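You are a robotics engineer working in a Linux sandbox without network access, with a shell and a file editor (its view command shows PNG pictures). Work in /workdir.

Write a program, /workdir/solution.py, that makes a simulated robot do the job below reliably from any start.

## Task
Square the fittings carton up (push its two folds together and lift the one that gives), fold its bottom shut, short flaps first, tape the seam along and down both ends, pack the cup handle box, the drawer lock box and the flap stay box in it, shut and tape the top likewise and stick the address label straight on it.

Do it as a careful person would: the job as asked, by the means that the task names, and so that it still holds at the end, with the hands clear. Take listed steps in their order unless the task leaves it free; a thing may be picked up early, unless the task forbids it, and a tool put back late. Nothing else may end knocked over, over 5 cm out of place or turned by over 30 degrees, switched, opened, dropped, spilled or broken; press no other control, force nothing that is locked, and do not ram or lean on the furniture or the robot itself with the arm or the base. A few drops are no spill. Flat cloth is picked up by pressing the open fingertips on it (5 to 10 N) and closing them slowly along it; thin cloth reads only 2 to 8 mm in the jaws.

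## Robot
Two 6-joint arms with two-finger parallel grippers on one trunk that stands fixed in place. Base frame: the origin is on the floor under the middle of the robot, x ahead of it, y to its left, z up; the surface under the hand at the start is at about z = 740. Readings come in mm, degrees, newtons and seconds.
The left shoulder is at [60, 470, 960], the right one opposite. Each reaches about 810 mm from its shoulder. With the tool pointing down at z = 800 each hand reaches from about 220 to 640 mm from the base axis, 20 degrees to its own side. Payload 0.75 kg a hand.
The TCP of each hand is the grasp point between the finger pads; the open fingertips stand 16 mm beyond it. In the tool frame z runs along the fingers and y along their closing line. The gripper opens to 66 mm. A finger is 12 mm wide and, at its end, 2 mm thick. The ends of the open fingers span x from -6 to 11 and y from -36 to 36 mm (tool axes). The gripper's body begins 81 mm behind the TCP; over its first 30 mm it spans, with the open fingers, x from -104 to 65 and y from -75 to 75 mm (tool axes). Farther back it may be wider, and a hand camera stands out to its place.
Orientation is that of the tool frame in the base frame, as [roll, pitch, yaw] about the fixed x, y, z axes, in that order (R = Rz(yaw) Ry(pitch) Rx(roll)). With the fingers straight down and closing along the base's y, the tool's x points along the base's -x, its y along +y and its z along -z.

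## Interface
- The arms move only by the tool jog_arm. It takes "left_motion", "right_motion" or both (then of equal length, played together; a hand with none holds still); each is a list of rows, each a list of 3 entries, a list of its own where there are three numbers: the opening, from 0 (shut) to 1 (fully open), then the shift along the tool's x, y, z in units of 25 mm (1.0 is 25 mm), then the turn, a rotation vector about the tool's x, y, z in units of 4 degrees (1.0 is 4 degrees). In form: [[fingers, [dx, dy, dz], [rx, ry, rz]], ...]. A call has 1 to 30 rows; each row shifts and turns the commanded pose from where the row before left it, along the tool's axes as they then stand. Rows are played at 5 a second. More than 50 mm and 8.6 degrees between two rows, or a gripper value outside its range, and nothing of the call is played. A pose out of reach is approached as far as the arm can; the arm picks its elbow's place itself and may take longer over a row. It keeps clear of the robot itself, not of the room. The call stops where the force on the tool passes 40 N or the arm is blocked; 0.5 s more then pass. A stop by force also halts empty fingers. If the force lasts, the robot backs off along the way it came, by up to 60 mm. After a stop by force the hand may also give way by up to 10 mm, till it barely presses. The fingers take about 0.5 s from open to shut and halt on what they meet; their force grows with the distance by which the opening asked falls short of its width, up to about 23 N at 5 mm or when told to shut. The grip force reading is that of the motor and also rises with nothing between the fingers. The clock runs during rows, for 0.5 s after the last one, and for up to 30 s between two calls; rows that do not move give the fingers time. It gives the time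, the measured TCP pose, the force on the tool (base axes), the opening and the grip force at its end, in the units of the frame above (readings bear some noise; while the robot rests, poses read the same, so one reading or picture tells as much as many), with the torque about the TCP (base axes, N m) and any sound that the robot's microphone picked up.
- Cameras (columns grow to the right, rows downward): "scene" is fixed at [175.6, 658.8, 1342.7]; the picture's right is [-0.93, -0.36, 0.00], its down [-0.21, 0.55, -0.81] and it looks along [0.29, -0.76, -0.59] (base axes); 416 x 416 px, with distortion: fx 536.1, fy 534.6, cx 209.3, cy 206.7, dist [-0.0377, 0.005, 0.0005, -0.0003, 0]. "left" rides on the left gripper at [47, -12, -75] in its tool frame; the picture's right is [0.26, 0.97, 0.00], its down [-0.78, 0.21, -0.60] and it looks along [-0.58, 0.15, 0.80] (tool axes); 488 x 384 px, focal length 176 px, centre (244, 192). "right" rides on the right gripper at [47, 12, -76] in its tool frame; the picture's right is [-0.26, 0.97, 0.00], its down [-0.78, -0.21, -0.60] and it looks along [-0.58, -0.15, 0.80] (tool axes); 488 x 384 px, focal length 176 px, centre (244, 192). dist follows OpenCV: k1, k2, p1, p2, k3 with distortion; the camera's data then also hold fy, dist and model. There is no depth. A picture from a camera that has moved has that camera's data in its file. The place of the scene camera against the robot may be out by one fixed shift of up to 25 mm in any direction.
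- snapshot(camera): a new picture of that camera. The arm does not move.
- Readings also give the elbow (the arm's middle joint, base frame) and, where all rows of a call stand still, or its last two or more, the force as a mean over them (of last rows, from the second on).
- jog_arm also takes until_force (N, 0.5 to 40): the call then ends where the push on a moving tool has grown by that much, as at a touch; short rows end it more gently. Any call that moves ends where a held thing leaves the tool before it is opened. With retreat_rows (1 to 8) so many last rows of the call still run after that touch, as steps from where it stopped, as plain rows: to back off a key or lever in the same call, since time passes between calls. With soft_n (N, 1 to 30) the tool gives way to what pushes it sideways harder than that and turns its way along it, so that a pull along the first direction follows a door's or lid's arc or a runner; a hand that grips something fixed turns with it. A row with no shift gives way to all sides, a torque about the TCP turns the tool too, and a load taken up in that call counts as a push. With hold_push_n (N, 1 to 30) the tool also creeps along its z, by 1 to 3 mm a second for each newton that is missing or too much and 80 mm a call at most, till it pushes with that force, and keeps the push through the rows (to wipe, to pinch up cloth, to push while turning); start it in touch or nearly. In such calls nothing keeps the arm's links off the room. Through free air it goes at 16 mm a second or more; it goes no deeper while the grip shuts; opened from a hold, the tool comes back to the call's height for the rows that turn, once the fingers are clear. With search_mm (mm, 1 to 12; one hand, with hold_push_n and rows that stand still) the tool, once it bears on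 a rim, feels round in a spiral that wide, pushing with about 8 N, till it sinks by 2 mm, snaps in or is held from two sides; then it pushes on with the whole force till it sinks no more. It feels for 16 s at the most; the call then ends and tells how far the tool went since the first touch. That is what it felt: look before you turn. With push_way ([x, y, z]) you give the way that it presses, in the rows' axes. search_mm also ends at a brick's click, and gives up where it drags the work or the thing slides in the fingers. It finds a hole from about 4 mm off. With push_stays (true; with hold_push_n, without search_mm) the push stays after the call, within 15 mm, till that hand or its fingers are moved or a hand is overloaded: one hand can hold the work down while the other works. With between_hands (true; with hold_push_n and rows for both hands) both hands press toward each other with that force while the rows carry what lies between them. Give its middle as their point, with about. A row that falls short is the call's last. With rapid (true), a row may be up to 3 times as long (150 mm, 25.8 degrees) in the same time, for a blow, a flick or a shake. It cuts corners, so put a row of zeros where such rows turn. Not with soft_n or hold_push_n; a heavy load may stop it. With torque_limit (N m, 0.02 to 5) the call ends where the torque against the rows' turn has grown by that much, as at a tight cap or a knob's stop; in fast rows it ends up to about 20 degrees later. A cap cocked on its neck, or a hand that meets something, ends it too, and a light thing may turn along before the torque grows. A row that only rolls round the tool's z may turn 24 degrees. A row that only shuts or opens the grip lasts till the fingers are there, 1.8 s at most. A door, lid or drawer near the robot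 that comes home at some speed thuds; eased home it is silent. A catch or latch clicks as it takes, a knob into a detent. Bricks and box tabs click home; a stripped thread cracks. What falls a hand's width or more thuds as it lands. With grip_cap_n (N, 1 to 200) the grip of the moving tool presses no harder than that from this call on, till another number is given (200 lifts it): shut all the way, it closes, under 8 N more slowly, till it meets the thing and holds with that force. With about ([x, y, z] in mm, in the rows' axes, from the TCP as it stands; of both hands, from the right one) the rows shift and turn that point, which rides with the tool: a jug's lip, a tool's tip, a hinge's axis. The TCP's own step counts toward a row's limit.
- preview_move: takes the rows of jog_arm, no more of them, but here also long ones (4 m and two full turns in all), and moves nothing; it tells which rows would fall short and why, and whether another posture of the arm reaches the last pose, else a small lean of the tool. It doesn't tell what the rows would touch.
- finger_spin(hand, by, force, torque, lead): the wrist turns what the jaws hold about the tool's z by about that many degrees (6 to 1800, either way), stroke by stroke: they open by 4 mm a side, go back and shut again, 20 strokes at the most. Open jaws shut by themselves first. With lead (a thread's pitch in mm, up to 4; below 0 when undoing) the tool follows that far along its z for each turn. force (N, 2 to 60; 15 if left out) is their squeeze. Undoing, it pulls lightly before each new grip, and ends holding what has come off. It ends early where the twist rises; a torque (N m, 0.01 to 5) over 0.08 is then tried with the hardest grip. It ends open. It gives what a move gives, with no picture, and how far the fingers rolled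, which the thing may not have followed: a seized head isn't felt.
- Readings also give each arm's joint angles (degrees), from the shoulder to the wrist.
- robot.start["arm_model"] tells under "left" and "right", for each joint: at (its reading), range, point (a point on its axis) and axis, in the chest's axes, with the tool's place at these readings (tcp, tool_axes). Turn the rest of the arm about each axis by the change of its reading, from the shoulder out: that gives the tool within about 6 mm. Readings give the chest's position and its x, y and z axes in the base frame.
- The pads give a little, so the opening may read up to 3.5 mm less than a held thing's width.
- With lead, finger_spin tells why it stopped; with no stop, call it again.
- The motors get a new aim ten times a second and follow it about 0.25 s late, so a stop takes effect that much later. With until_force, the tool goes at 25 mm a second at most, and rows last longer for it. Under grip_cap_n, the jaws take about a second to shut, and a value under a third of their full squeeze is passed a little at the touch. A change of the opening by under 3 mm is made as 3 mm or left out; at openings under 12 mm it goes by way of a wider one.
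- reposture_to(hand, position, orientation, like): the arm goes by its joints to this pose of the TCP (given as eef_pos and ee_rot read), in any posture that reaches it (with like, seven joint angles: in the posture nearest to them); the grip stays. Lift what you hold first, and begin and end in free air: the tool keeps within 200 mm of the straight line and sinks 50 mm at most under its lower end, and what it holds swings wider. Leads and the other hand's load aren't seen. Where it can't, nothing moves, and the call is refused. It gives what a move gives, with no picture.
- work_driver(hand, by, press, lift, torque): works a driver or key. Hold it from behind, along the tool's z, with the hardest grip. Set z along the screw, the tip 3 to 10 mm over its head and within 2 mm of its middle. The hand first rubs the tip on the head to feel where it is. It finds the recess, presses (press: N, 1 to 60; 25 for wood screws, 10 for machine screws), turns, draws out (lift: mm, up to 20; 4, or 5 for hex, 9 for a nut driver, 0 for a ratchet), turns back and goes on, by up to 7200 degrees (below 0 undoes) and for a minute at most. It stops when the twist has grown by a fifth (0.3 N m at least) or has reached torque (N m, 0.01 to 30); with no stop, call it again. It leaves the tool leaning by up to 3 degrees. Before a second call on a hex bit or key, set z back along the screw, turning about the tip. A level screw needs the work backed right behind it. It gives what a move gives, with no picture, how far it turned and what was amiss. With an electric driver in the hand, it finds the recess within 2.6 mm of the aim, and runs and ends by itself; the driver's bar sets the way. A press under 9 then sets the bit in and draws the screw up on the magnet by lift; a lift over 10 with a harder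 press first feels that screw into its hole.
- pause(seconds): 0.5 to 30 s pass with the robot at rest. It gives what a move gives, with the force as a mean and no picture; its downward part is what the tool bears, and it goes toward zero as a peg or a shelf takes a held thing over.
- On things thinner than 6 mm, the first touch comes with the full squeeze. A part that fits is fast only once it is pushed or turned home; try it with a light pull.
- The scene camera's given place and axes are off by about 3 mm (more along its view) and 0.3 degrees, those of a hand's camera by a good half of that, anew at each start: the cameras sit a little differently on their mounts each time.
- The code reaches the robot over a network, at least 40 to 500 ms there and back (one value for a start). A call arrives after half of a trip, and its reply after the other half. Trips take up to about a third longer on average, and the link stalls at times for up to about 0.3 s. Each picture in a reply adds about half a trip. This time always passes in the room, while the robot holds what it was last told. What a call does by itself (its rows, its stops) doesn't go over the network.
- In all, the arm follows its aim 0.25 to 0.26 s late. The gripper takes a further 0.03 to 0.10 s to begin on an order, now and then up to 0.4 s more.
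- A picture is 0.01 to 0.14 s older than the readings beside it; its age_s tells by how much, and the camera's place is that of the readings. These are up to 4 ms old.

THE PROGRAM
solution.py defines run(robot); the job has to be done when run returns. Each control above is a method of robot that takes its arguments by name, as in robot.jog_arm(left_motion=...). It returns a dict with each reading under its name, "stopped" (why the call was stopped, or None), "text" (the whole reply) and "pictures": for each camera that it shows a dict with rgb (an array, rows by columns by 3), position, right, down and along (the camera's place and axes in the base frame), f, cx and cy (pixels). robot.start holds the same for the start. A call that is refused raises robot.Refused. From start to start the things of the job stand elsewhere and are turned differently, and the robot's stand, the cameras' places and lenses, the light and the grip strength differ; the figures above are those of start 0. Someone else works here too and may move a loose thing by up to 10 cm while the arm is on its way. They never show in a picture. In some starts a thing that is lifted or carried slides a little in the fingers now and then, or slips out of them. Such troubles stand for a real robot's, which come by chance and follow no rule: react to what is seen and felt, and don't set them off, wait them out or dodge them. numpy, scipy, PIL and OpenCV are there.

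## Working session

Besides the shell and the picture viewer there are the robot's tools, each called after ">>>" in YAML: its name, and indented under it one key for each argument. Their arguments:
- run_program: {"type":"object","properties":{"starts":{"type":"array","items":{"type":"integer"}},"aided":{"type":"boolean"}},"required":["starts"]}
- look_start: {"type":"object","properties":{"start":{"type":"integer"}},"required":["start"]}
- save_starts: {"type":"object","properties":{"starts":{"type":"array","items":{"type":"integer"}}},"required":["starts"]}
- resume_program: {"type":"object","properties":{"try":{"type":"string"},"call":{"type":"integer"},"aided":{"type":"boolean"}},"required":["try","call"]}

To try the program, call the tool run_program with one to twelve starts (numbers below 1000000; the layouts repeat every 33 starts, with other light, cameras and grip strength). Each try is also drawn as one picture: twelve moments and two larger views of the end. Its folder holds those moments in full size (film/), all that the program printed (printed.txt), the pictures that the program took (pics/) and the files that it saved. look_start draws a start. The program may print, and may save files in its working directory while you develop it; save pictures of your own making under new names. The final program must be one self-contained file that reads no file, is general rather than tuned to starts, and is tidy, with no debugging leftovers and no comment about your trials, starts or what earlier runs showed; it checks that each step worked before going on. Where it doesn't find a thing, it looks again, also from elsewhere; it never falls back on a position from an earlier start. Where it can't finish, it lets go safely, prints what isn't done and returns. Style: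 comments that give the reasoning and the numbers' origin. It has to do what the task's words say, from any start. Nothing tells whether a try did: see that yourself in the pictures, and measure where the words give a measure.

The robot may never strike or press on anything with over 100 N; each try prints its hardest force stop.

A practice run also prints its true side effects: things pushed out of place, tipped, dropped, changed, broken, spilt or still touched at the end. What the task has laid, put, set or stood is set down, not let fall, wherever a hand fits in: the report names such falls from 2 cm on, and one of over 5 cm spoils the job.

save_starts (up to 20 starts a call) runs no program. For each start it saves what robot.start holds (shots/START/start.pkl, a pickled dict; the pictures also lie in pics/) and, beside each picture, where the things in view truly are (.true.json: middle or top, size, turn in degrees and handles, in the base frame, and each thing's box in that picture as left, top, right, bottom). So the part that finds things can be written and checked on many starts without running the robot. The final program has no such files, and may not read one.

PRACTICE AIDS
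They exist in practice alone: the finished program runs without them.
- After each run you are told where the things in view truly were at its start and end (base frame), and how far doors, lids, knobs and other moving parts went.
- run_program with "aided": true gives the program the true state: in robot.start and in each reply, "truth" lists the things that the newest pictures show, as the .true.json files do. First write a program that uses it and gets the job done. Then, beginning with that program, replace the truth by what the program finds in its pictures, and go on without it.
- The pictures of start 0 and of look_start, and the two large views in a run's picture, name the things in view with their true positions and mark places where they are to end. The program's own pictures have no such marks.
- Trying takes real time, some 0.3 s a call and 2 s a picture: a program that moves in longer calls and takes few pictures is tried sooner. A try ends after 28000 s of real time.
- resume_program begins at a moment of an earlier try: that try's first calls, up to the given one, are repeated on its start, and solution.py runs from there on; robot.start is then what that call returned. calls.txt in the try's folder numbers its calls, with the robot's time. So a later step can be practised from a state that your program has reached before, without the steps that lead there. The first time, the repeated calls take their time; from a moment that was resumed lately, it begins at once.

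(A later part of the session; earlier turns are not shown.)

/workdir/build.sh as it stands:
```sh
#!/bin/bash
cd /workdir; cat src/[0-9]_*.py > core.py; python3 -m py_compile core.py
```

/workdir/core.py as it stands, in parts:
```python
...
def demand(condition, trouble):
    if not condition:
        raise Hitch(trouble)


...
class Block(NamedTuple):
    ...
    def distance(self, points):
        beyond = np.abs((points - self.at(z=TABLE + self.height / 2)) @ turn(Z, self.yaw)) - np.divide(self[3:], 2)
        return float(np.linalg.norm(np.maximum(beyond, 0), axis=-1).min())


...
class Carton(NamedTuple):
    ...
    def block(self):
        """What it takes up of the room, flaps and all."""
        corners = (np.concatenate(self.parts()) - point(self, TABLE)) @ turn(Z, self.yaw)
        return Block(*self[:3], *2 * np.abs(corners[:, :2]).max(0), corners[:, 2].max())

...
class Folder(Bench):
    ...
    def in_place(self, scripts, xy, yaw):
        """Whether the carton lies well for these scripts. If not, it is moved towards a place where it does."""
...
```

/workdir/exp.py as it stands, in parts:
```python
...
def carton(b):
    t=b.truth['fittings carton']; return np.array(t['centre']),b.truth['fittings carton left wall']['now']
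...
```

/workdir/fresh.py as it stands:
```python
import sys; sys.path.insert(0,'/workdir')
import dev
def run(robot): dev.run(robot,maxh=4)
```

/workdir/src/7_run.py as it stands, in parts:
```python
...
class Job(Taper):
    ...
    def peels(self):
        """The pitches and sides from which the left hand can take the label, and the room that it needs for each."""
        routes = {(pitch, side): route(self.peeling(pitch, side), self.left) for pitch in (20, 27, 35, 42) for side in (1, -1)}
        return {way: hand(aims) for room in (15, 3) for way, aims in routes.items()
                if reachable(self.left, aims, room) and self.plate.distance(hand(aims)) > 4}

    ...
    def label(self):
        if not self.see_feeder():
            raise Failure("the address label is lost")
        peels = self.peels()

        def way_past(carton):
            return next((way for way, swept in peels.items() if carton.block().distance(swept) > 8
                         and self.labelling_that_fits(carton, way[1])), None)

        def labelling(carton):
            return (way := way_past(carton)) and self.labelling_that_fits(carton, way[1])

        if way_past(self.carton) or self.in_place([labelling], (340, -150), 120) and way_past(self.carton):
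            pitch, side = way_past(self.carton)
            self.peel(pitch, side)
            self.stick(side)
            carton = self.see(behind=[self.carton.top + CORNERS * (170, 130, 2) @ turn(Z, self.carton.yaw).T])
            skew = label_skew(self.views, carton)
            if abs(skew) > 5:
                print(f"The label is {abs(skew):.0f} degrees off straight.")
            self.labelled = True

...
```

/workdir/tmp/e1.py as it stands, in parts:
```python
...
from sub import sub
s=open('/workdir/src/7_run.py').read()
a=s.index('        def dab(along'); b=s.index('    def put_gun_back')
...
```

```bash
cd /workdir && cat src/4_job.py
```

```text
# ---------------------------------------------------------------- the job

# Survey poses: the tips' place, the way and angle of the lean, and a roll about the fingers. Between
# them every joint turns widely, and both cameras see the leaflet, the boxes and the carton.
SURVEY = {"left": [((300, 230, 980), 0, -12, 0), ((400, 330, 970), -75, 40, 0), ((450, 150, 940), -100, 25, -30),
                   ((350, 30, 950), -10, 35, 0), ((300, 120, 1000), 30, 20, 20), ((430, 200, 1010), -30, -5, 0)],
          "right": [((300, -300, 980), 0, -12, 0), ((420, -470, 970), 60, 35, 0), ((470, -300, 950), 100, 25, 30),
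                    ((340, -240, 950), 15, 35, 0), ((300, -400, 1000), -25, 15, -20), ((430, -480, 1010), 20, -5, 0)]}
REST = {"left": (310, 330, 1000.0), "right": (310, -450, 1000.0)}
DEPTH, OFF_MIDDLE = 25.0, 12.0   # the fingertips on a box: below its top, and from its middle when it is packed
PLATE = Block(60, 0, 0, 240, 1300, 150)   # the arms' base plate, with the 20 mm that the robot keeps from it


def gaze(target, way, tilt, far):
    """The fingers point at the target: the camera sees best along them."""
    R = lean(heading(way), tilt)
    return Aim(target - R @ (20, 0, far), R, JAWS)


def reachable(arm, aims, room=5):
    aims = [aims] if isinstance(aims, Aim) else aims
    return any(arm.follow(q, aims[1:]) > room for q in arm.solve(*aims[0][:2]))


class Hands:
    """Ways of moving and looking that all the steps share."""

    plate = PLATE

    def __init__(self, robot):
        self.body = Body(robot)
        self.left, self.right = self.arms = self.body.arms
        self.move, self.rise = self.body.move, self.body.rise

    def both(self, pose, *stations):
        """The plan that takes each arm through pose(arm, *station) for each station."""
        return {arm: [pose(arm, *station) for station in stations] for arm in self.arms}

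    def approach(self, plan, **options):
        """Through free air to the plan's first aims, and on through the rest, ready for exact work."""
        self.body.enter(plan)
        if any(len(aims) > 1 for aims in plan.values()):
            self.move(plan, **options)
        demand(max(size(self.body.lag(arm)) for arm in plan) < 22, "something is in the hand's way")
        self.body.trim(*plan)

    def settle(self, arm):
        """In free air: friction leaves a hand up to 5 mm off its aim, which is asked for again till it is there."""
        for _ in range(3):
            if size(self.body.lag(arm)) > 1.5:
                self.body.trim(arm)
                self.move({arm: arm.aim})

    def bear(self, plan, force):
        """From 9 mm above its aim each hand sinks till it presses with this force; gives how far above the aim
        that is. Fingertips that can't slide are stiff, 4 N for each mm, so no picture is exact enough for it."""
        free, heights = {arm: self.body.force(arm)[2] for arm in plan}, dict.fromkeys(plan, 9.0)
        for _ in range(14):
            self.move({arm: aim.moved(Z * heights[arm]) for arm, aim in plan.items()}, 8)
            missing = {arm: force - self.body.force(arm)[2] + free[arm] for arm in plan}
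            if max(missing.values()) < 0:
                return heights
            for arm in plan:
                heights[arm] -= np.clip(missing[arm] / 3, 1.5, 4) * (missing[arm] >= 0)
        raise Hitch("there is nothing under the fingertips")

    def look(self, plan):
        self.body.enter(plan)
        return self.pictures(*plan)

    def vantage(self, arm, target, way, tilt, far=210):
        """The pose for a look at the target that comes nearest to this way and tilt."""
        for back, (swing, by) in product((0, 80, 160), sorted(product(range(-60, 61, 15), range(-20, 51, 10)), key=size)):
            aim = gaze(target, way + swing, tilt + by, far + back)
            if reachable(arm, aim, 10):
                return aim
        raise Hitch(f"the {arm.name} hand can't get a look at {target.round()}")

    def pictures(self, *arms):
        return [self.body.picture(arm) for arm in arms]

    def grip(self, arm, gap=0):
        self.move({arm: arm.aim.opened(gap)}, rest=3)

    def rest(self, *arms):
        """Up, and out of the way of the other arm."""
        for arm in arms:
            self.rise(arm)
        self.body.enter({arm: Aim(np.array(REST[arm.name]), lean(X, 0), JAWS) for arm in arms})

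    def withdraw(self):
        """After a hitch: lets go, and backs out along the fingers."""
        for arm in self.arms:
            self.body.reckon(arm)
            arm.load, arm.trim = (0.0, np.zeros(3)), np.zeros(6)
        for way_out, arm in product((lambda arm: self.grip(arm, min(JAWS, self.body.gap(arm) + 25)),
                                     lambda arm: self.move({arm: arm.aim.moved(Z * 15 - arm.aim.R[:, 2] * 50)}, mm=12),
                                     self.rest), self.arms):
            with suppress(Hitch):
                way_out(arm)

    def attempt(self, step, *arguments, tries=4):
        """Every step begins by looking, so after a hitch it can simply be begun again. The robot keeps off its
        plate by its readings, which are out by a centimetre: where it objects, the plate is given more room."""
        for tries_left in range(tries - 1, -1, -1):
            try:
                return step(*arguments)
            except Hitch as hitch:
                print(f"{step.__name__.replace('_', ' ')}: {hitch}")
                self.plate = self.plate._replace(x=self.plate.x + 8) if "robot's body" in str(hitch) else PLATE
                self.withdraw()
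                if not tries_left:
                    raise


class Bench(Hands):
    """What is known of the things on the table, and the handling of the small boxes."""

    kerb = 165   # boxes to the left of this leave the hands all the room that they can use; it gives way on a narrow table

    def survey(self):
        views = self.pictures(*self.arms)
        for poses in zip(SURVEY["left"], SURVEY["right"]):
            views += self.look({arm: Aim(np.array(p, float), lean(heading(way), tilt) @ turn(Z, roll))
                                for arm, (p, way, tilt, roll) in zip(self.arms, poses)})
        demand(calibrate(self.arms, views) > 40, "too little is to be seen to check the arms by")
        for arm in self.arms:
            self.body.reckon(arm)
        self.near_edge, self.left_edge = find_table(views)
        self.feeder = find_feeder(views[::2], (self.near_edge + 120, 780), (-100, self.left_edge - 40))
        self.carton = find_flat_carton(views[1::2])
        self.gun = find_gun(views[1::2], self.carton)
        self.boxes = {colour: find_box(views[2::2], colour, self.screen) for colour in BOXES}

    @property
    def screen(self):
        """What is left out of a picture when a box is looked for: the feeder hides them, and the gun is red too."""
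        return [*np.concatenate(feeder_shape(self.feeder[:3])), *(block.corners() for block in self.gun.blocks())]

    def sweep(self, arm):
        """Views of this arm's side of the table, for a thing that isn't where it was."""
        self.rest(*self.arms)
        return [view for p, way, tilt, roll in SURVEY[arm.name]
                for view in self.look({arm: Aim(np.array(p, float) + Z * 60, lean(heading(way), tilt) @ turn(Z, roll))})]

    def obstacles(self, *but):
        """All that stands on the table but the named things. The flat carton is in no hand's way."""
        label = Block(*self.feeder.at(-70)[:2], self.feeder.yaw, 28, 76, 76)
        carton = [self.carton.block()] if self.carton.lower_shut and "carton" not in but else []
        return [self.feeder, label, *self.gun.blocks(), *carton] + [box for colour, box in self.boxes.items() if colour not in but]

    def clear(self, aims, *but):
        points = hand(aims)
        return all(thing.distance(points) > 4 for thing in [self.plate, *self.obstacles(*but)])

    def drag(self, routes, force=7):
        """Presses the shut fingertips on a thing's top and draws it along the routes."""
        self.approach({arm: [aims[0].moved(Z * 90), aims[0].moved(Z * 25)] for arm, aims in routes.items()})
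        heights = self.bear({arm: aims[0] for arm, aims in routes.items()}, 4)
        self.move({arm: [aim._replace(push=force * (0.4 * unit(aims[-1].p - aims[0].p + 1e-3) - Z)).moved(Z * heights[arm]) for aim in aims]
                   for arm, aims in routes.items()}, 14, 5)
        self.move({arm: [Aim(arm.aim.p + Z * up, arm.aim.R) for up in (8, 90)] for arm in routes}, 20)

    def pressing(self, arm, places, top, but="carton", tilts=(15, 0, -20, 30, 45, 55)):
        """Aims for dragging through these places, leaning no more than need be; None if there are none."""
        for tilt, swing in product(tilts, (0, 25, -25, 50, -50)):
            aims = [Aim(point(xy, top), lean(heading(bearing(point(xy, 0) - arm.shoulder) + swing), tilt), 0) for xy in places]
            if reachable(arm, [aims[0].moved(Z * 90), *aims, aims[-1].moved(Z * 90)]) and self.clear(aims, but):
                return aims
        return None

    # ---- boxes

    def grip_on(self, box, way, offset, tilt=0, slack=20):
        """Jaws across the box, `offset` from its middle along `way`."""
        way = heading(box.yaw + way)
        return Aim(point(box.at() + way * offset, TABLE + box.height - DEPTH), lean(way, tilt), min(JAWS, box.width + slack))

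    def can_grip(self, aim, *gone):
        return self.clear([aim], *gone) and reachable(self.left, [aim.moved(Z * 120), aim])

    def grips(self, colour, box):
        return ((way, offset, tilt, slack) for slack, tilt, offset, way in product((20, 9), (0, 20, 35), (0, 20, -20), (0, 180))
                if self.can_grip(self.grip_on(box, way, offset, tilt, slack), colour))

    def packing_grips(self, colour, box, margin=0):
        """The ways in which it can be gripped for packing, when the carton stands by and the boxes before it are gone."""
        gone = list(BOXES)[:list(BOXES).index(colour) + 1]
        carton = self.carton if self.carton.lower_shut else Carton(max(305, self.near_edge + 90), 10, 90, lower_shut=1)
        return [way for way in (0, 180) if self.can_grip(aim := self.grip_on(box, way, OFF_MIDDLE, 0, 20 + 2 * margin), *gone)
                and carton.block().distance(hand([aim])) > 4 + margin]

    def locate(self, colour):
        """Looks at a box from above its last place, and for it if it isn't there."""
        box = self.boxes[colour]
        views = self.look({self.left: self.vantage(self.left, box.at(), bearing(box.at() - self.left.shoulder), 10, 190)})
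        try:
            self.boxes[colour] = find_box(views, colour, self.screen)
        except Hitch:
            self.boxes[colour] = find_box(self.sweep(self.left), colour, self.screen)

    def take(self, colour, *grip):
        """Grips a box, after a last look from just above it."""
        arm, box = self.left, self.boxes[colour]
        self.rise(arm, 880)
        self.approach({arm: [self.grip_on(box, *grip).moved(Z * up) for up in (120, 70)]})
        seen = self.boxes[colour] = find_box(self.pictures(arm), colour, self.screen, box)
        demand(size(np.subtract(seen, box)[:3]) < 15, f"the {BOX_NAMES[colour]} has been moved")
        aim = self.grip_on(seen, *grip)
        self.approach({arm: aim.moved(Z * 32)}, mm=15)
        self.move({arm: aim}, mm=8, until_force=20)
        self.grip(arm)
        demand(abs(self.body.gap(arm) - box.width + 2) < 5, f"the {BOX_NAMES[colour]} isn't in the jaws")

    def parking(self, colour):
        """Places on the left of the table, clear of the hands' work on the carton. The nearest come first,
        but a row that is filled from the near edge on leaves the most room for the others."""
        box = self.boxes[colour]
        spots = [box._replace(x=x, y=y, yaw=yaw) for x in np.arange(260, 640, 15) for y in np.arange(155, 420, 15) for yaw in (0, 45, 90, 135)]
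        spots.sort(key=lambda spot: size(np.subtract(spot, box)[:2]) + spot.x + abs(spot.yaw - 90) / 2)
        for self.kerb in range(self.kerb, 119, -15):
            if found := list(islice((spot for spot in spots if self.parked(colour, spot, 6)), 12)):
                return found
        return []

    def parked(self, colour, box, margin=0):
        """It lies beyond the kerb, can be gripped when its turn comes, and leaves room to grip those before it."""
        rim, before = box.rim(), [self.boxes[other] for other in list(self.boxes)[:list(self.boxes).index(colour)]]
        return (rim[:, 1].min() > self.kerb + margin and box.y < self.left_edge - 25 - margin and box.x > self.near_edge + 25 + margin
                and all(thing.distance(rim) > 15 + 2 * margin for thing in self.obstacles(colour))
                and self.packing_grips(colour, box, margin)
                and all(box.distance(hand([self.grip_on(other, way, OFF_MIDDLE)])) > 4 + margin
                        for other in before if other.y > self.kerb for way in (0, 180)))

    def park(self, colour):
        """Sets a box aside. One that the fingers can't get round is first drawn out by its top."""
        self.locate(colour)
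        for _ in range(5):
            box = self.boxes[colour]
            if self.parked(colour, box):
                return
            spots = self.parking(colour)
            demand(spots, f"there is no room for the {BOX_NAMES[colour]}")
            for spot, grip, by in product(spots, self.grips(colour, box), (0, 180)):
                spot = spot._replace(yaw=spot.yaw + by)
                start, end = self.grip_on(box, *grip), self.grip_on(spot, *grip)
                passed = [thing.height for thing in self.obstacles(colour)
                          if thing.distance(np.linspace(box.at(), spot.at(), 12)) < 70]
                route = [aim.moved(Z * up).opened(0) for aim, up in zip((start, start, end, end), (0, *[max(passed, default=12) + 15] * 2, 12))]
                passing = [Aim(*between(*route[1:3], share), box.width) for share in np.linspace(0, 1, 7)]
                if self.can_grip(end, colour) and self.clear(passing, colour) and reachable(self.left, [start.moved(Z * 120), *route]):
                    self.take(colour, *grip)
                    self.boxes[colour] = box._replace(x=(box.x + spot.x) / 2, y=(box.y + spot.y) / 2)
                    self.move({self.left: route[1:]}, mm=25, holding=box.width)
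                    self.move({self.left: end.opened(0)}, mm=5, rest=0)
                    self.grip(self.left, end.gap)
                    self.move({self.left: end.moved(Z * 90)}, mm=20)
                    self.boxes[colour] = spot
                    self.boxes[colour] = find_box(self.pictures(self.left), colour, self.screen, spot)
                    break
            else:
                self.draw_out(colour)
        demand(self.parked(colour, self.boxes[colour]), f"the {BOX_NAMES[colour]} is still in the way")

    def draw_out(self, colour):
        """Either hand draws it to the nearest place where the left one can grip it, if need be pushing the carton."""
        box = self.boxes[colour]
        for avoided, far, way, arm in product(([self.carton.block()], []), (40, 80, 120, 160), range(0, 360, 20), self.arms):
            places = np.linspace(box.at(), box.at() + far * heading(way), 5)
            goal, swept = box._replace(x=places[-1, 0], y=places[-1, 1]), np.concatenate([box.rim() + place - box.at() for place in places[1:]])
            if (goal.x > self.near_edge + 20 and goal.y < self.left_edge - 30
                    and all(thing.distance(swept) > 3 for thing in self.obstacles(colour) + avoided)
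                    and len(list(islice(self.grips(colour, goal), 4))) == 4
                    and (aims := self.pressing(arm, places - 8 * heading(way), TABLE + box.height, colour))):
                self.rest(*self.arms)
                self.drag({arm: aims}, 8)
                self.boxes[colour] = goal
                self.rest(self.right)
                return self.locate(colour)
        raise Hitch(f"the {BOX_NAMES[colour]} can't be got at")

    def clear_the_way(self):
        for colour in sorted(self.boxes, key=lambda colour: size(self.boxes[colour].at() - (250, 300, TABLE))):
            if not self.parked(colour, self.boxes[colour]):
                with suppress(Hitch):   # then the work on the carton has to go round it
                    self.attempt(self.park, colour)
```

```bash
cd /workdir && cat src/5_carton.py
```

```text
TOUCH = 746.0   # leaning fingertips touch the table at this height
TAPING_PLACE = (355, -132), 140   # in the middle of the places where the wrists have room for the whole strip


def route(script, arm):
    return [aim for plan, _ in script for aim in plan.get(arm, ())]


def shifted(script, by):
    return [({arm: [aim.moved(by.get(arm, 0)) for aim in aims] for arm, aims in plan.items()}, mm) for plan, mm in script]


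class Folder(Bench):
    """Moving and folding the carton. A script is a list of (plan, mm a row): its first plan leads through
    free air to just short of the carton. Scripts depend on the carton's place alone, so they also serve to
    find a place where the hands can do them."""

    guesses = ()      # the states that the carton may be in, if it has been touched since it was last seen
    creased = False   # whether the upper short flaps have been creased
    holder = None     # the hand that must hold its short flap down
    alarms = 0
    shifts = 0        # how often it has been moved for the step in hand
    cramped = False   # whether there is room for that step only with the margins cut

    def see(self, behind=()):
        """Looks at the carton from both ends."""
        if self.guesses:
            block = self.guesses[0].block()
            target, way = block.at(z=TABLE + max(block.height - 70, 0)), np.clip(wrap(block.yaw - 100, 180) + 100, 70, 135)
            self.views = self.look({arm: self.vantage(arm, target, way + 90 + 90 * arm.side, 40) for arm in self.arms})
            self.carton, self.guesses = find_carton(self.views, *self.guesses, behind=behind), ()
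        return self.carton

    def fits(self, script, *arms):
        return script and all(self.clear(aims, "carton") and reachable(arm, aims, 1.5 if self.cramped else 4)
                              for arm in arms or self.arms if (aims := route(script, arm)))

    def suits(self, carton, *scripts):
        """It stands with its middle well on the table but short of the leaflet at the back, touches nothing,
        and the hands can do these scripts."""
        rim, (inside, apart) = carton.block().rim(), (55, 4) if self.cramped else (65 if carton.lying else 80, 8)
        return (self.near_edge + inside < carton.x < max(self.near_edge + 140, 410)
                and all(thing.distance(rim) > apart for thing in self.obstacles("carton"))
                and all(self.fits(script(carton)) for script in scripts))

    def place_for(self, scripts, xy, yaw):
        """The place nearest to xy that suits, if possible with 8 mm to spare, which is how well the carton can be set down.
        The scripts after the first only save moving it again: they are given up if there is no room for all."""
        @cache
        def suits(dx, dy, by):
            return self.suits(self.carton.put(np.add(xy, (dx, dy)), yaw + by), *scripts)

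        places = sorted(product(range(-64, 121, 8), range(-200, 161, 8), (0, 8, -8)), key=lambda place: size(np.multiply(place, (1, 1, 8))))
        for spare, (dx, dy, by) in product((8, 0), places):
            if all(suits(dx + a * spare, dy + b * spare, by) for a, b in ((0, 0), (1, 0), (-1, 0), (0, 1), (0, -1))):
                return self.carton.put(np.add(xy, (dx, dy)), yaw + by)
        return self.place_for(scripts[:-1], xy, yaw) if scripts[1:] else None

    def in_place(self, scripts, xy, yaw):
        """Whether the carton lies well for these scripts. If not, it is moved towards a place where it does."""
        carton, shut = self.carton, bool(self.carton.long_left + self.carton.long_right > 20)
        shifts, self.shifts = self.shifts, 0
        for self.cramped in (False, True):
            if abs(wrap(carton.yaw - yaw)) < 12 and self.suits(carton, *scripts):
                return True
            if goal := self.place_for(scripts + [lambda there: self.sliding(there, there)] * shut, xy, carton.yaw + wrap(yaw - carton.yaw)):
                break
        demand(goal, "there is no room to work on the carton")
        if size(np.subtract(goal, carton)[:3] * (1, 1, 2)) < 4 * shifts:   # it comes no nearer than this
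            return True
        self.shifts = shifts + 1
        if carton.shear < 60:
            self.drag_carton(goal)
        elif carton.lying:
            scripts = [self.carrying(carton, goal, (90, 90) if carton.lower_shut else (-90, -90), (0, 0), 25 * Z + off * carton.n)
                       for off in (0, 18, -18, 34)]
            self.work(next(filter(self.fits, scripts), scripts[-1]), goal)
        elif shut:
            self.slide(goal)
        else:
            self.work(self.towing(carton, goal), goal)
        return False

    def begin(self, script, *outcomes):
        """Goes to the beginning of a script and makes sure that the carton is still there."""
        plan = script[0][0]
        self.rest(*(arm for arm in self.arms if arm not in plan))
        self.guesses = (self.carton,)
        self.body.enter({arm: route(script, arm) for arm in plan})
        self.approach(plan)
        self.check_carton(self.pictures(*plan))
        self.guesses = *outcomes, self.carton

    def check_carton(self, views, behind=()):
        there = still_there(views, self.carton, [*behind, *np.concatenate(feeder_shape(self.feeder[:3]))], self.alarms)
        self.alarms = 0 if there else self.alarms + 1
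        demand(there, "the carton has been moved")

    def perform(self, script, **options):
        for plan, mm in script:
            self.move(plan, mm, 5, **options)

    def work(self, script, *outcomes):
        self.begin(script, *outcomes)
        self.perform(script[1:])

    # ---- moving it

    def drag_carton(self, goal):
        """The flat carton is drawn by its top. Two hands turn it by 50 degrees at a time;
        if the left one can't reach, the right one fetches it."""
        carton, by = self.carton, np.clip(goal.yaw - self.carton.yaw, -50, 50)
        top, goal = TABLE + 10, goal._replace(yaw=carton.yaw + by)
        middles = {share: carton.towards(goal, share).middle for share in np.linspace(0, 1, 5)}
        routes = {arm: self.pressing(arm, [middle + 100 * arm.side * heading(90 + by * (share - 0.5)) for share, middle in middles.items()],
                                     top, tilts=(30, 45, 55, 15)) for arm in self.arms}
        if not all(routes.values()):
            routes, goal = {self.right: self.pressing(self.right, middles.values(), top)}, goal._replace(yaw=carton.yaw)
            demand(routes[self.right], "the carton is out of reach")
        self.begin([({arm: [aims[0].moved(Z * 90)] for arm, aims in routes.items()}, 35)], goal)
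        self.drag(routes, 5)

    def sliding(self, carton, goal):
        """With its long flaps folded it has no handle: the fingers stand astride two opposite corners."""
        def corner(arm, share, out=0, up=0):
            there, (tilt, camera_up) = carton.towards(goal, share), leans[arm]
            reach = (there.u * LONG + diagonal * SHORT * heading(there.yaw - there.shear)) * arm.side / 2
            return Aim(there.middle + reach + unit(reach) * (out - 11) + Z * (up - 10), lean(-unit(reach), tilt, camera_up), 30)

        for diagonal in (1, -1):
            options = {arm: product((40, 25, 55), (False, True)) for arm in self.arms}
            leans = {arm: next(options[arm]) for arm in self.arms}
            while all(leans.values()):
                script = [(self.both(corner, (0, 22, 130), (0, 22)), 30), (self.both(corner, (0,)), 8),
                          (self.both(corner, *zip(np.linspace(0, 1, 7)[1:])), 12), (self.both(corner, (1, 22)), 12),
                          (self.both(corner, (1, 22, 130)), 35)]
                unfit = [arm for arm in self.arms if not self.fits(script, arm)]
                if not unfit:
                    return script
                leans.update({arm: next(options[arm], None) for arm in unfit})
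        return None

    def slide(self, goal):
        """In one go, or else to a stage from which the hands can take it on by its other corners."""
        stages = [self.carton.towards(goal._replace(x=goal.x + out / share), share) for out in (0, 15, 30) for share in (1, 0.6, 0.3, 0.05)]
        scripts = [(stage, script) for stage in stages if self.suits(stage) and (script := self.sliding(self.carton, stage))]
        demand(scripts, "the carton's corners are out of reach")
        stage, script = next(((stage, script) for stage, script in scripts if self.sliding(stage, goal)), scripts[0])
        self.work(script, stage)

    def towing(self, carton, goal):
        """The right hand pinches the near long flap. That turns an open carton without shearing it."""
        def pinch(share, up, gap):
            there = carton.towards(goal, share)
            return Aim(there.top - there.n * 77 + Z * (42 + up), lean(there.u, tilt), gap)

        for tilt in (0, 15, 30):
            script = [({self.right: [pinch(*station) for station in stations]}, mm) for stations, mm in (
                ([(0, 75, 40), (0, 45, 40)], 35), ([(0, 0, 40)], 15), ([(0, 0, 0)] * 3, 15),
                ([(share, 0.5, 0) for share in np.linspace(0, 1, 7)[1:]], 15), ([(1, 0, 33)] * 3, 15), ([(1, 70, 33)], 30))]
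            if self.fits(script):
                break
        return script

    def carrying(self, carton, goal, rolls, lifts, hold):
        """The open fingertips of both hands clamp the short walls, `hold` off their middle, and carry the carton
        or roll it about the line between them, just clear of the table. The hands come in `lifts` off the level;
        from about 15 degrees on they hold far less well."""
        corners = np.concatenate(carton.parts()) - carton.middle - hold
        end = goal.middle + turn(Z, goal.yaw - carton.yaw) @ turn(carton.u, rolls[1] - rolls[0]) @ hold

        def clamp(arm, share, up, apart, force=0):
            roll, lift = (a + (b - a) * share for a, b in (rolls, lifts))
            u, lowest = carton.towards(goal, share).u, (corners @ turn(carton.u, roll - rolls[0])[2]).min()
            p = point((carton.middle + hold) * (1 - share) + end * share, TABLE - lowest + up)
            return Aim(p + u * arm.side * apart, turn(u, roll) @ lean(-u * arm.side, 90 - lift), JAWS, -u * arm.side * force)

        return [(self.both(clamp, (0, 80, 150), (0, 0, 135)), 35),
                (self.both(clamp, (0, 0, 116), (0, 0, 112, 15)), 8),
                (self.both(clamp, *((share, 12, 112, 15) for share in np.linspace(0, 1, 7))), 12),
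                (self.both(clamp, (1, 0, 112, 15)), 6),
                (self.both(clamp, (1, 0, 112), (1, 0, 140)), 10),
                (self.both(clamp, (1, 110, 170)), 35)]

    def rolled(self, carton):
        """A quarter turn: the tube onto its top flaps, and once its bottom is taped, back and over onto that."""
        if carton.lying:
            return carton._replace(lying=0, shear=90, yaw=90)
        return Carton(carton.x, carton.y, 90, lying=1, lower_shut=1)

    def rolling(self, carton, goal=None):
        """Fingertips spread along the 150 mm of the walls hold the open tube square; across them, it would fold up.
        When it lies it is held high, for the fingers' rail then stands on end."""
        hold = carton.lying * (25 * Z + 20 * carton.lower_shut * carton.n)
        first = -90 if carton.lying and not carton.lower_shut else 90
        return self.carrying(carton, goal or self.rolled(carton), (first, 0), (0, 12), hold)

    def roll(self):
        if self.in_place([self.rolling], (320, -165), 90):
            carton, rolled = self.carton, self.rolled(self.carton)
            # As it is stood up, it is also taken as far as can be towards the middle, where the flaps are folded.
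            goals = [rolled.put((max(315, self.near_edge + 92), y), 90) for y in np.arange(-40, carton.y, -20) if carton.lying]
            goal = next((goal for goal in goals if self.suits(goal) and self.fits(self.rolling(carton, goal))), rolled)
            self.work(self.rolling(carton, goal), goal)

    # ---- squaring it

    def squaring(self, carton):
        """The left fingertips hold one fold on the table, the right ones push against the other and lift it.
        The creases spring back by 45 degrees, so the walls are bent on to their stop at 135: the hands keep
        squeezing the two folds together while the carton rocks up on the fold between them."""
        u, first = carton.u, max(carton.shear - 5, 0)
        held = point(carton, TOUCH + 1.5) + u * (112 + 75 * cos(carton.shear))
        pivot = point(held - u * 222, 744)

        def press(arm, angle, inwards, up=0):
            if arm is self.left:
                return Aim(held - u * min(inwards if angle == first else 10, 10) + Z * up, lean(-u, 48), JAWS)
            return Aim(pivot + Z * (max(151 * sin(angle), 3.5) + up) + u * (inwards - 151 * cos(angle)), lean(u, 40), JAWS)

        def squeeze(arm, angle, rocked, lift, inwards=3, up=0):
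            wall, foot = Z * sin(angle - rocked) - u * cos(angle - rocked), pivot - 12 * u - Z
            folds = foot + 222 * (u * cos(rocked) + Z * sin(rocked)) + 7 * wall, foot + 150 * wall
            along = unit(folds[1] - folds[0]) * inwards
            if arm is self.left:
                R = lean(-u, 90 - lift)
                return Aim(folds[0] + along + 6 * R[:, 0] + Z * up, R, JAWS)
            return Aim(folds[1] - along + Z * up / 3, lean(u, 40 + 0.7 * rocked), JAWS)

        lifting = ((10, 20), (20, 20), (30, 20), (40, 15), (50, 5), (70, 0), (85, 0), (97, 0))
        return [(self.both(press, (first, -14, 120), (first, -14, 25)), 35),
                (self.both(press, (first, -14)), 8),
                (self.both(press, (first, 10)), 5),
                (self.both(press, *(station for station in lifting if station[0] > first)), 8),
                (self.both(squeeze, (104, 6, 33), (112, 12, 22), (122, 17, 12), (132, 21, 6), (137, 22, 5, 8)), 7),
                (self.both(squeeze, (125, 15, 14), (112, 7, 28), (100, 1, 38), (90, 0, 40, 0), (84, 0, 40, -10)), 7),
                (self.both(squeeze, (84, 0, 40, -55, 150)), 35)]

    def square(self):
        def opened(carton, shear=83):
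            return carton.put(point(carton, 0) + carton.u * (75 * (cos(carton.shear) - cos(shear)) - 12), carton.yaw)._replace(shear=shear)

        def rolling(carton):   # even if it has wandered 12 mm towards the robot
            return self.rolling(opened(carton._replace(x=carton.x - 12)))

        if self.in_place([self.squaring, rolling], (335, -230), 90):
            script = self.squaring(self.carton)
            self.begin(script, opened(self.carton), opened(self.carton, 35))
            if self.carton.shear < 15:
                # The folds are only 7 mm thick, so the fingertips feel for the table.
                # Then they keep just off it: leaning as they do, they would dig in.
                self.bear({arm: aims[0] for arm, aims in script[1][0].items()}, 3)
                script = shifted(script, {arm: Z * (self.body.pose(arm)[0][2] - TOUCH) for arm in self.arms})
                self.approach({arm: [aims[0].moved(Z * 8), aims[0].moved(Z)] for arm, aims in script[1][0].items()}, mm=5)
            self.perform(script[2:] if self.carton.shear < 15 else script[1:])

    def truing(self, carton):
        """Fingers astride the two sharp corners of the standing tube push these together, 12 degrees past square."""
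        def corner(arm, off, out=0, up=0):
            diagonal = carton.u * (LONG + SHORT * sin(off)) + carton.n * SHORT * cos(off) * (1 if carton.shear < 90 else -1)
            way = unit(diagonal) * arm.side
            return Aim(carton.middle + way * (size(diagonal) / 2 - 10 + out) + Z * (28 + up), lean(-way, 62), 30)

        off = abs(carton.shear - 90)
        return [(self.both(corner, (off, 50, 90), (off, 35)), 35),
                (self.both(corner, (off,), (-12,), (0, 10)), 6),
                (self.both(corner, (0, 35), (0, 60, 100)), 30)]

    def true_up(self):
        if self.in_place([self.truing], (345, -150), 120 if self.carton.shear < 90 else 60):
            self.work(self.truing(self.carton), self.carton._replace(shear=90))

    # ---- folding the flaps

    def folding_short(self, carton):
        """Each hand's inner finger folds a short flap in. A flap springs back to about half the angle that it was
        bent to, so the jaws then straddle the wall and pinch the flap against it: from 165 degrees it ends level."""
        def straddle(arm, out, up, gap=56, tilt=0, push=np.zeros(2)):
            way = carton.u * arm.side
            R = turn(np.cross(Z, way), tilt)
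            return Aim(carton.middle + way * out + Z * (HINGE_SHORT + up) + R @ way * gap / 2, R @ lean(carton.n, 0), gap,
                       -way * push[0] - Z * push[1])

        def fold(arm, angle):
            far, face = 50 - angle / 8, np.array([cos(angle), sin(angle)])
            return straddle(arm, *(111 - far * sin(angle), far * cos(angle)) + 4 * face, 56, 18 - angle / 7, 3 * face)

        return [(self.both(straddle, (160, 110, 56, 18), (140, 55, 56, 18)), 35),
                (self.both(straddle, (121, 50, 56, 18)), 10),
                (self.both(fold, *zip(range(15, 91, 15))), 10),
                (self.both(straddle, (71, -10), (71, -33)), 8),
                (self.both(straddle, (86, -33, 30), *[(99, -33, 14)] * 3), 4),
                (self.both(straddle, (71, -33), (71, -33), (71, 37), (100, 110, 56, 20)), 10)]

    def fold_short_flaps(self):
        if self.in_place([self.folding_short], (325, -60), 90):
            script = self.folding_short(self.carton)
            self.begin(script, self.carton._replace(short=88))
            self.perform(script[1:-1])
            # A box in its way keeps a flap from being creased far enough: then the jaws stay wider.
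            widest = max(self.arms, key=self.body.gap)
            self.holder = widest if self.body.gap(widest) > 18 else None
            self.perform(script[-1:])
            self.creased = True

    def folding_long(self, carton):
        """Both long flaps at once, so that the pushes cancel: they take 7 N each, and the carton weighs about 1 N.
        But a short flap that stands over 8 degrees high jams them. Then one hand holds that flap level, and the
        carton with it, while the other folds a long flap over it and holds that for the second one."""
        holder, other = self.holder, self.arms[self.holder is self.left]

        def on_flap(arm, angle, force, far, off=4):
            out = carton.n * arm.side
            way, face = Z * cos(angle) - out * sin(angle), out * cos(angle) + Z * sin(angle)
            return Aim(carton.middle + Z * HINGE_LONG + out * 77 + way * far + face * (off + angle / 30), lean(-Y * arm.side, 45), 0, -face * force)

        def fold(arms, *stations):
            return {arm: [on_flap(arm, *station) for station in stations] for arm in arms}

        def folding(*arms):
            return [(fold(arms, (angle, 7.5 * min(angle / 12, 1), 64 - angle / 10)), 6) for angle in (0, 10, 18, 27, 38, 50, 63, 77, 90)]

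        def hold(*stations):
            return {holder: [Aim(carton.middle + (80 * carton.u + 25 * carton.n) * holder.side + Z * (HINGE_SHORT + 2 + up),
                                 lean(-carton.u * holder.side, 25), 0, -force * Z) for up, force in stations]}

        ready = (0, 0, 125, 30), (0, 0, 62, 30)
        leaving = fold(self.arms, (90, 5, 55), (75, 4, 55), (60, 2, 55), (40, 0, 55, 8), (30, 0, 70, 40)), 10
        if not holder:
            return [(fold(self.arms, *ready), 35), *folding(*self.arms), leaving]
        return [(hold((110, 0), (45, 0)) | fold([other], *ready), 35), (hold((15, 0), (0, 18)), 6),
                *folding(other), (fold([other], (90, 18, 55)), 6),
                (hold((0, 0), (110, 0)), 20), (fold([holder], *ready), 35), *folding(holder), leaving]

    def fold_long_flaps(self):
        """The carton is first turned to where it will be taped, for with these flaps folded it is harder to move."""
        if self.in_place([self.folding_long, self.taping], *TAPING_PLACE):
            script, n, extra = self.folding_long(self.carton), self.carton.n, 0.0
            self.begin(script, self.carton._replace(long_left=47, long_right=47))
            for plan, mm in script[1:]:
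                self.move({arm: [aim._replace(push=aim.push - n * extra * (arm is self.left) * (aim.push @ n < -1)) for aim in aims]
                           for arm, aims in plan.items()}, mm)
                # The left arm is pushed across its first joint, which is soft: it adds 0.14 N for each mm that it trails.
                extra += 0.14 * self.body.lag(self.left) @ n * (self.left.aim.push @ n < -1)
                self.creased = abs(self.body.force(self.right) @ n) < 18
                demand(self.creased, "the long flaps jam on the short ones")
```

```bash
cd /workdir && python3 - <<'E'
from tmp.sub import sub
sub('src/7_run.py',("""        if way_past(self.carton) or self.in_place([labelling], (340, -150), 120) and way_past(self.carton):
            pitch, side = way_past(self.carton)
""","""        demand(peels, "the address label is out of reach")
        if way_past(self.carton) or self.in_place([labelling], (340, -150), 120):
            pitch, side = way_past(self.carton) or max(peels, key=lambda way: self.carton.block().distance(peels[way]))
"""))
E
./build.sh; cp fresh.py solution.py
```

```text
(no output)
```

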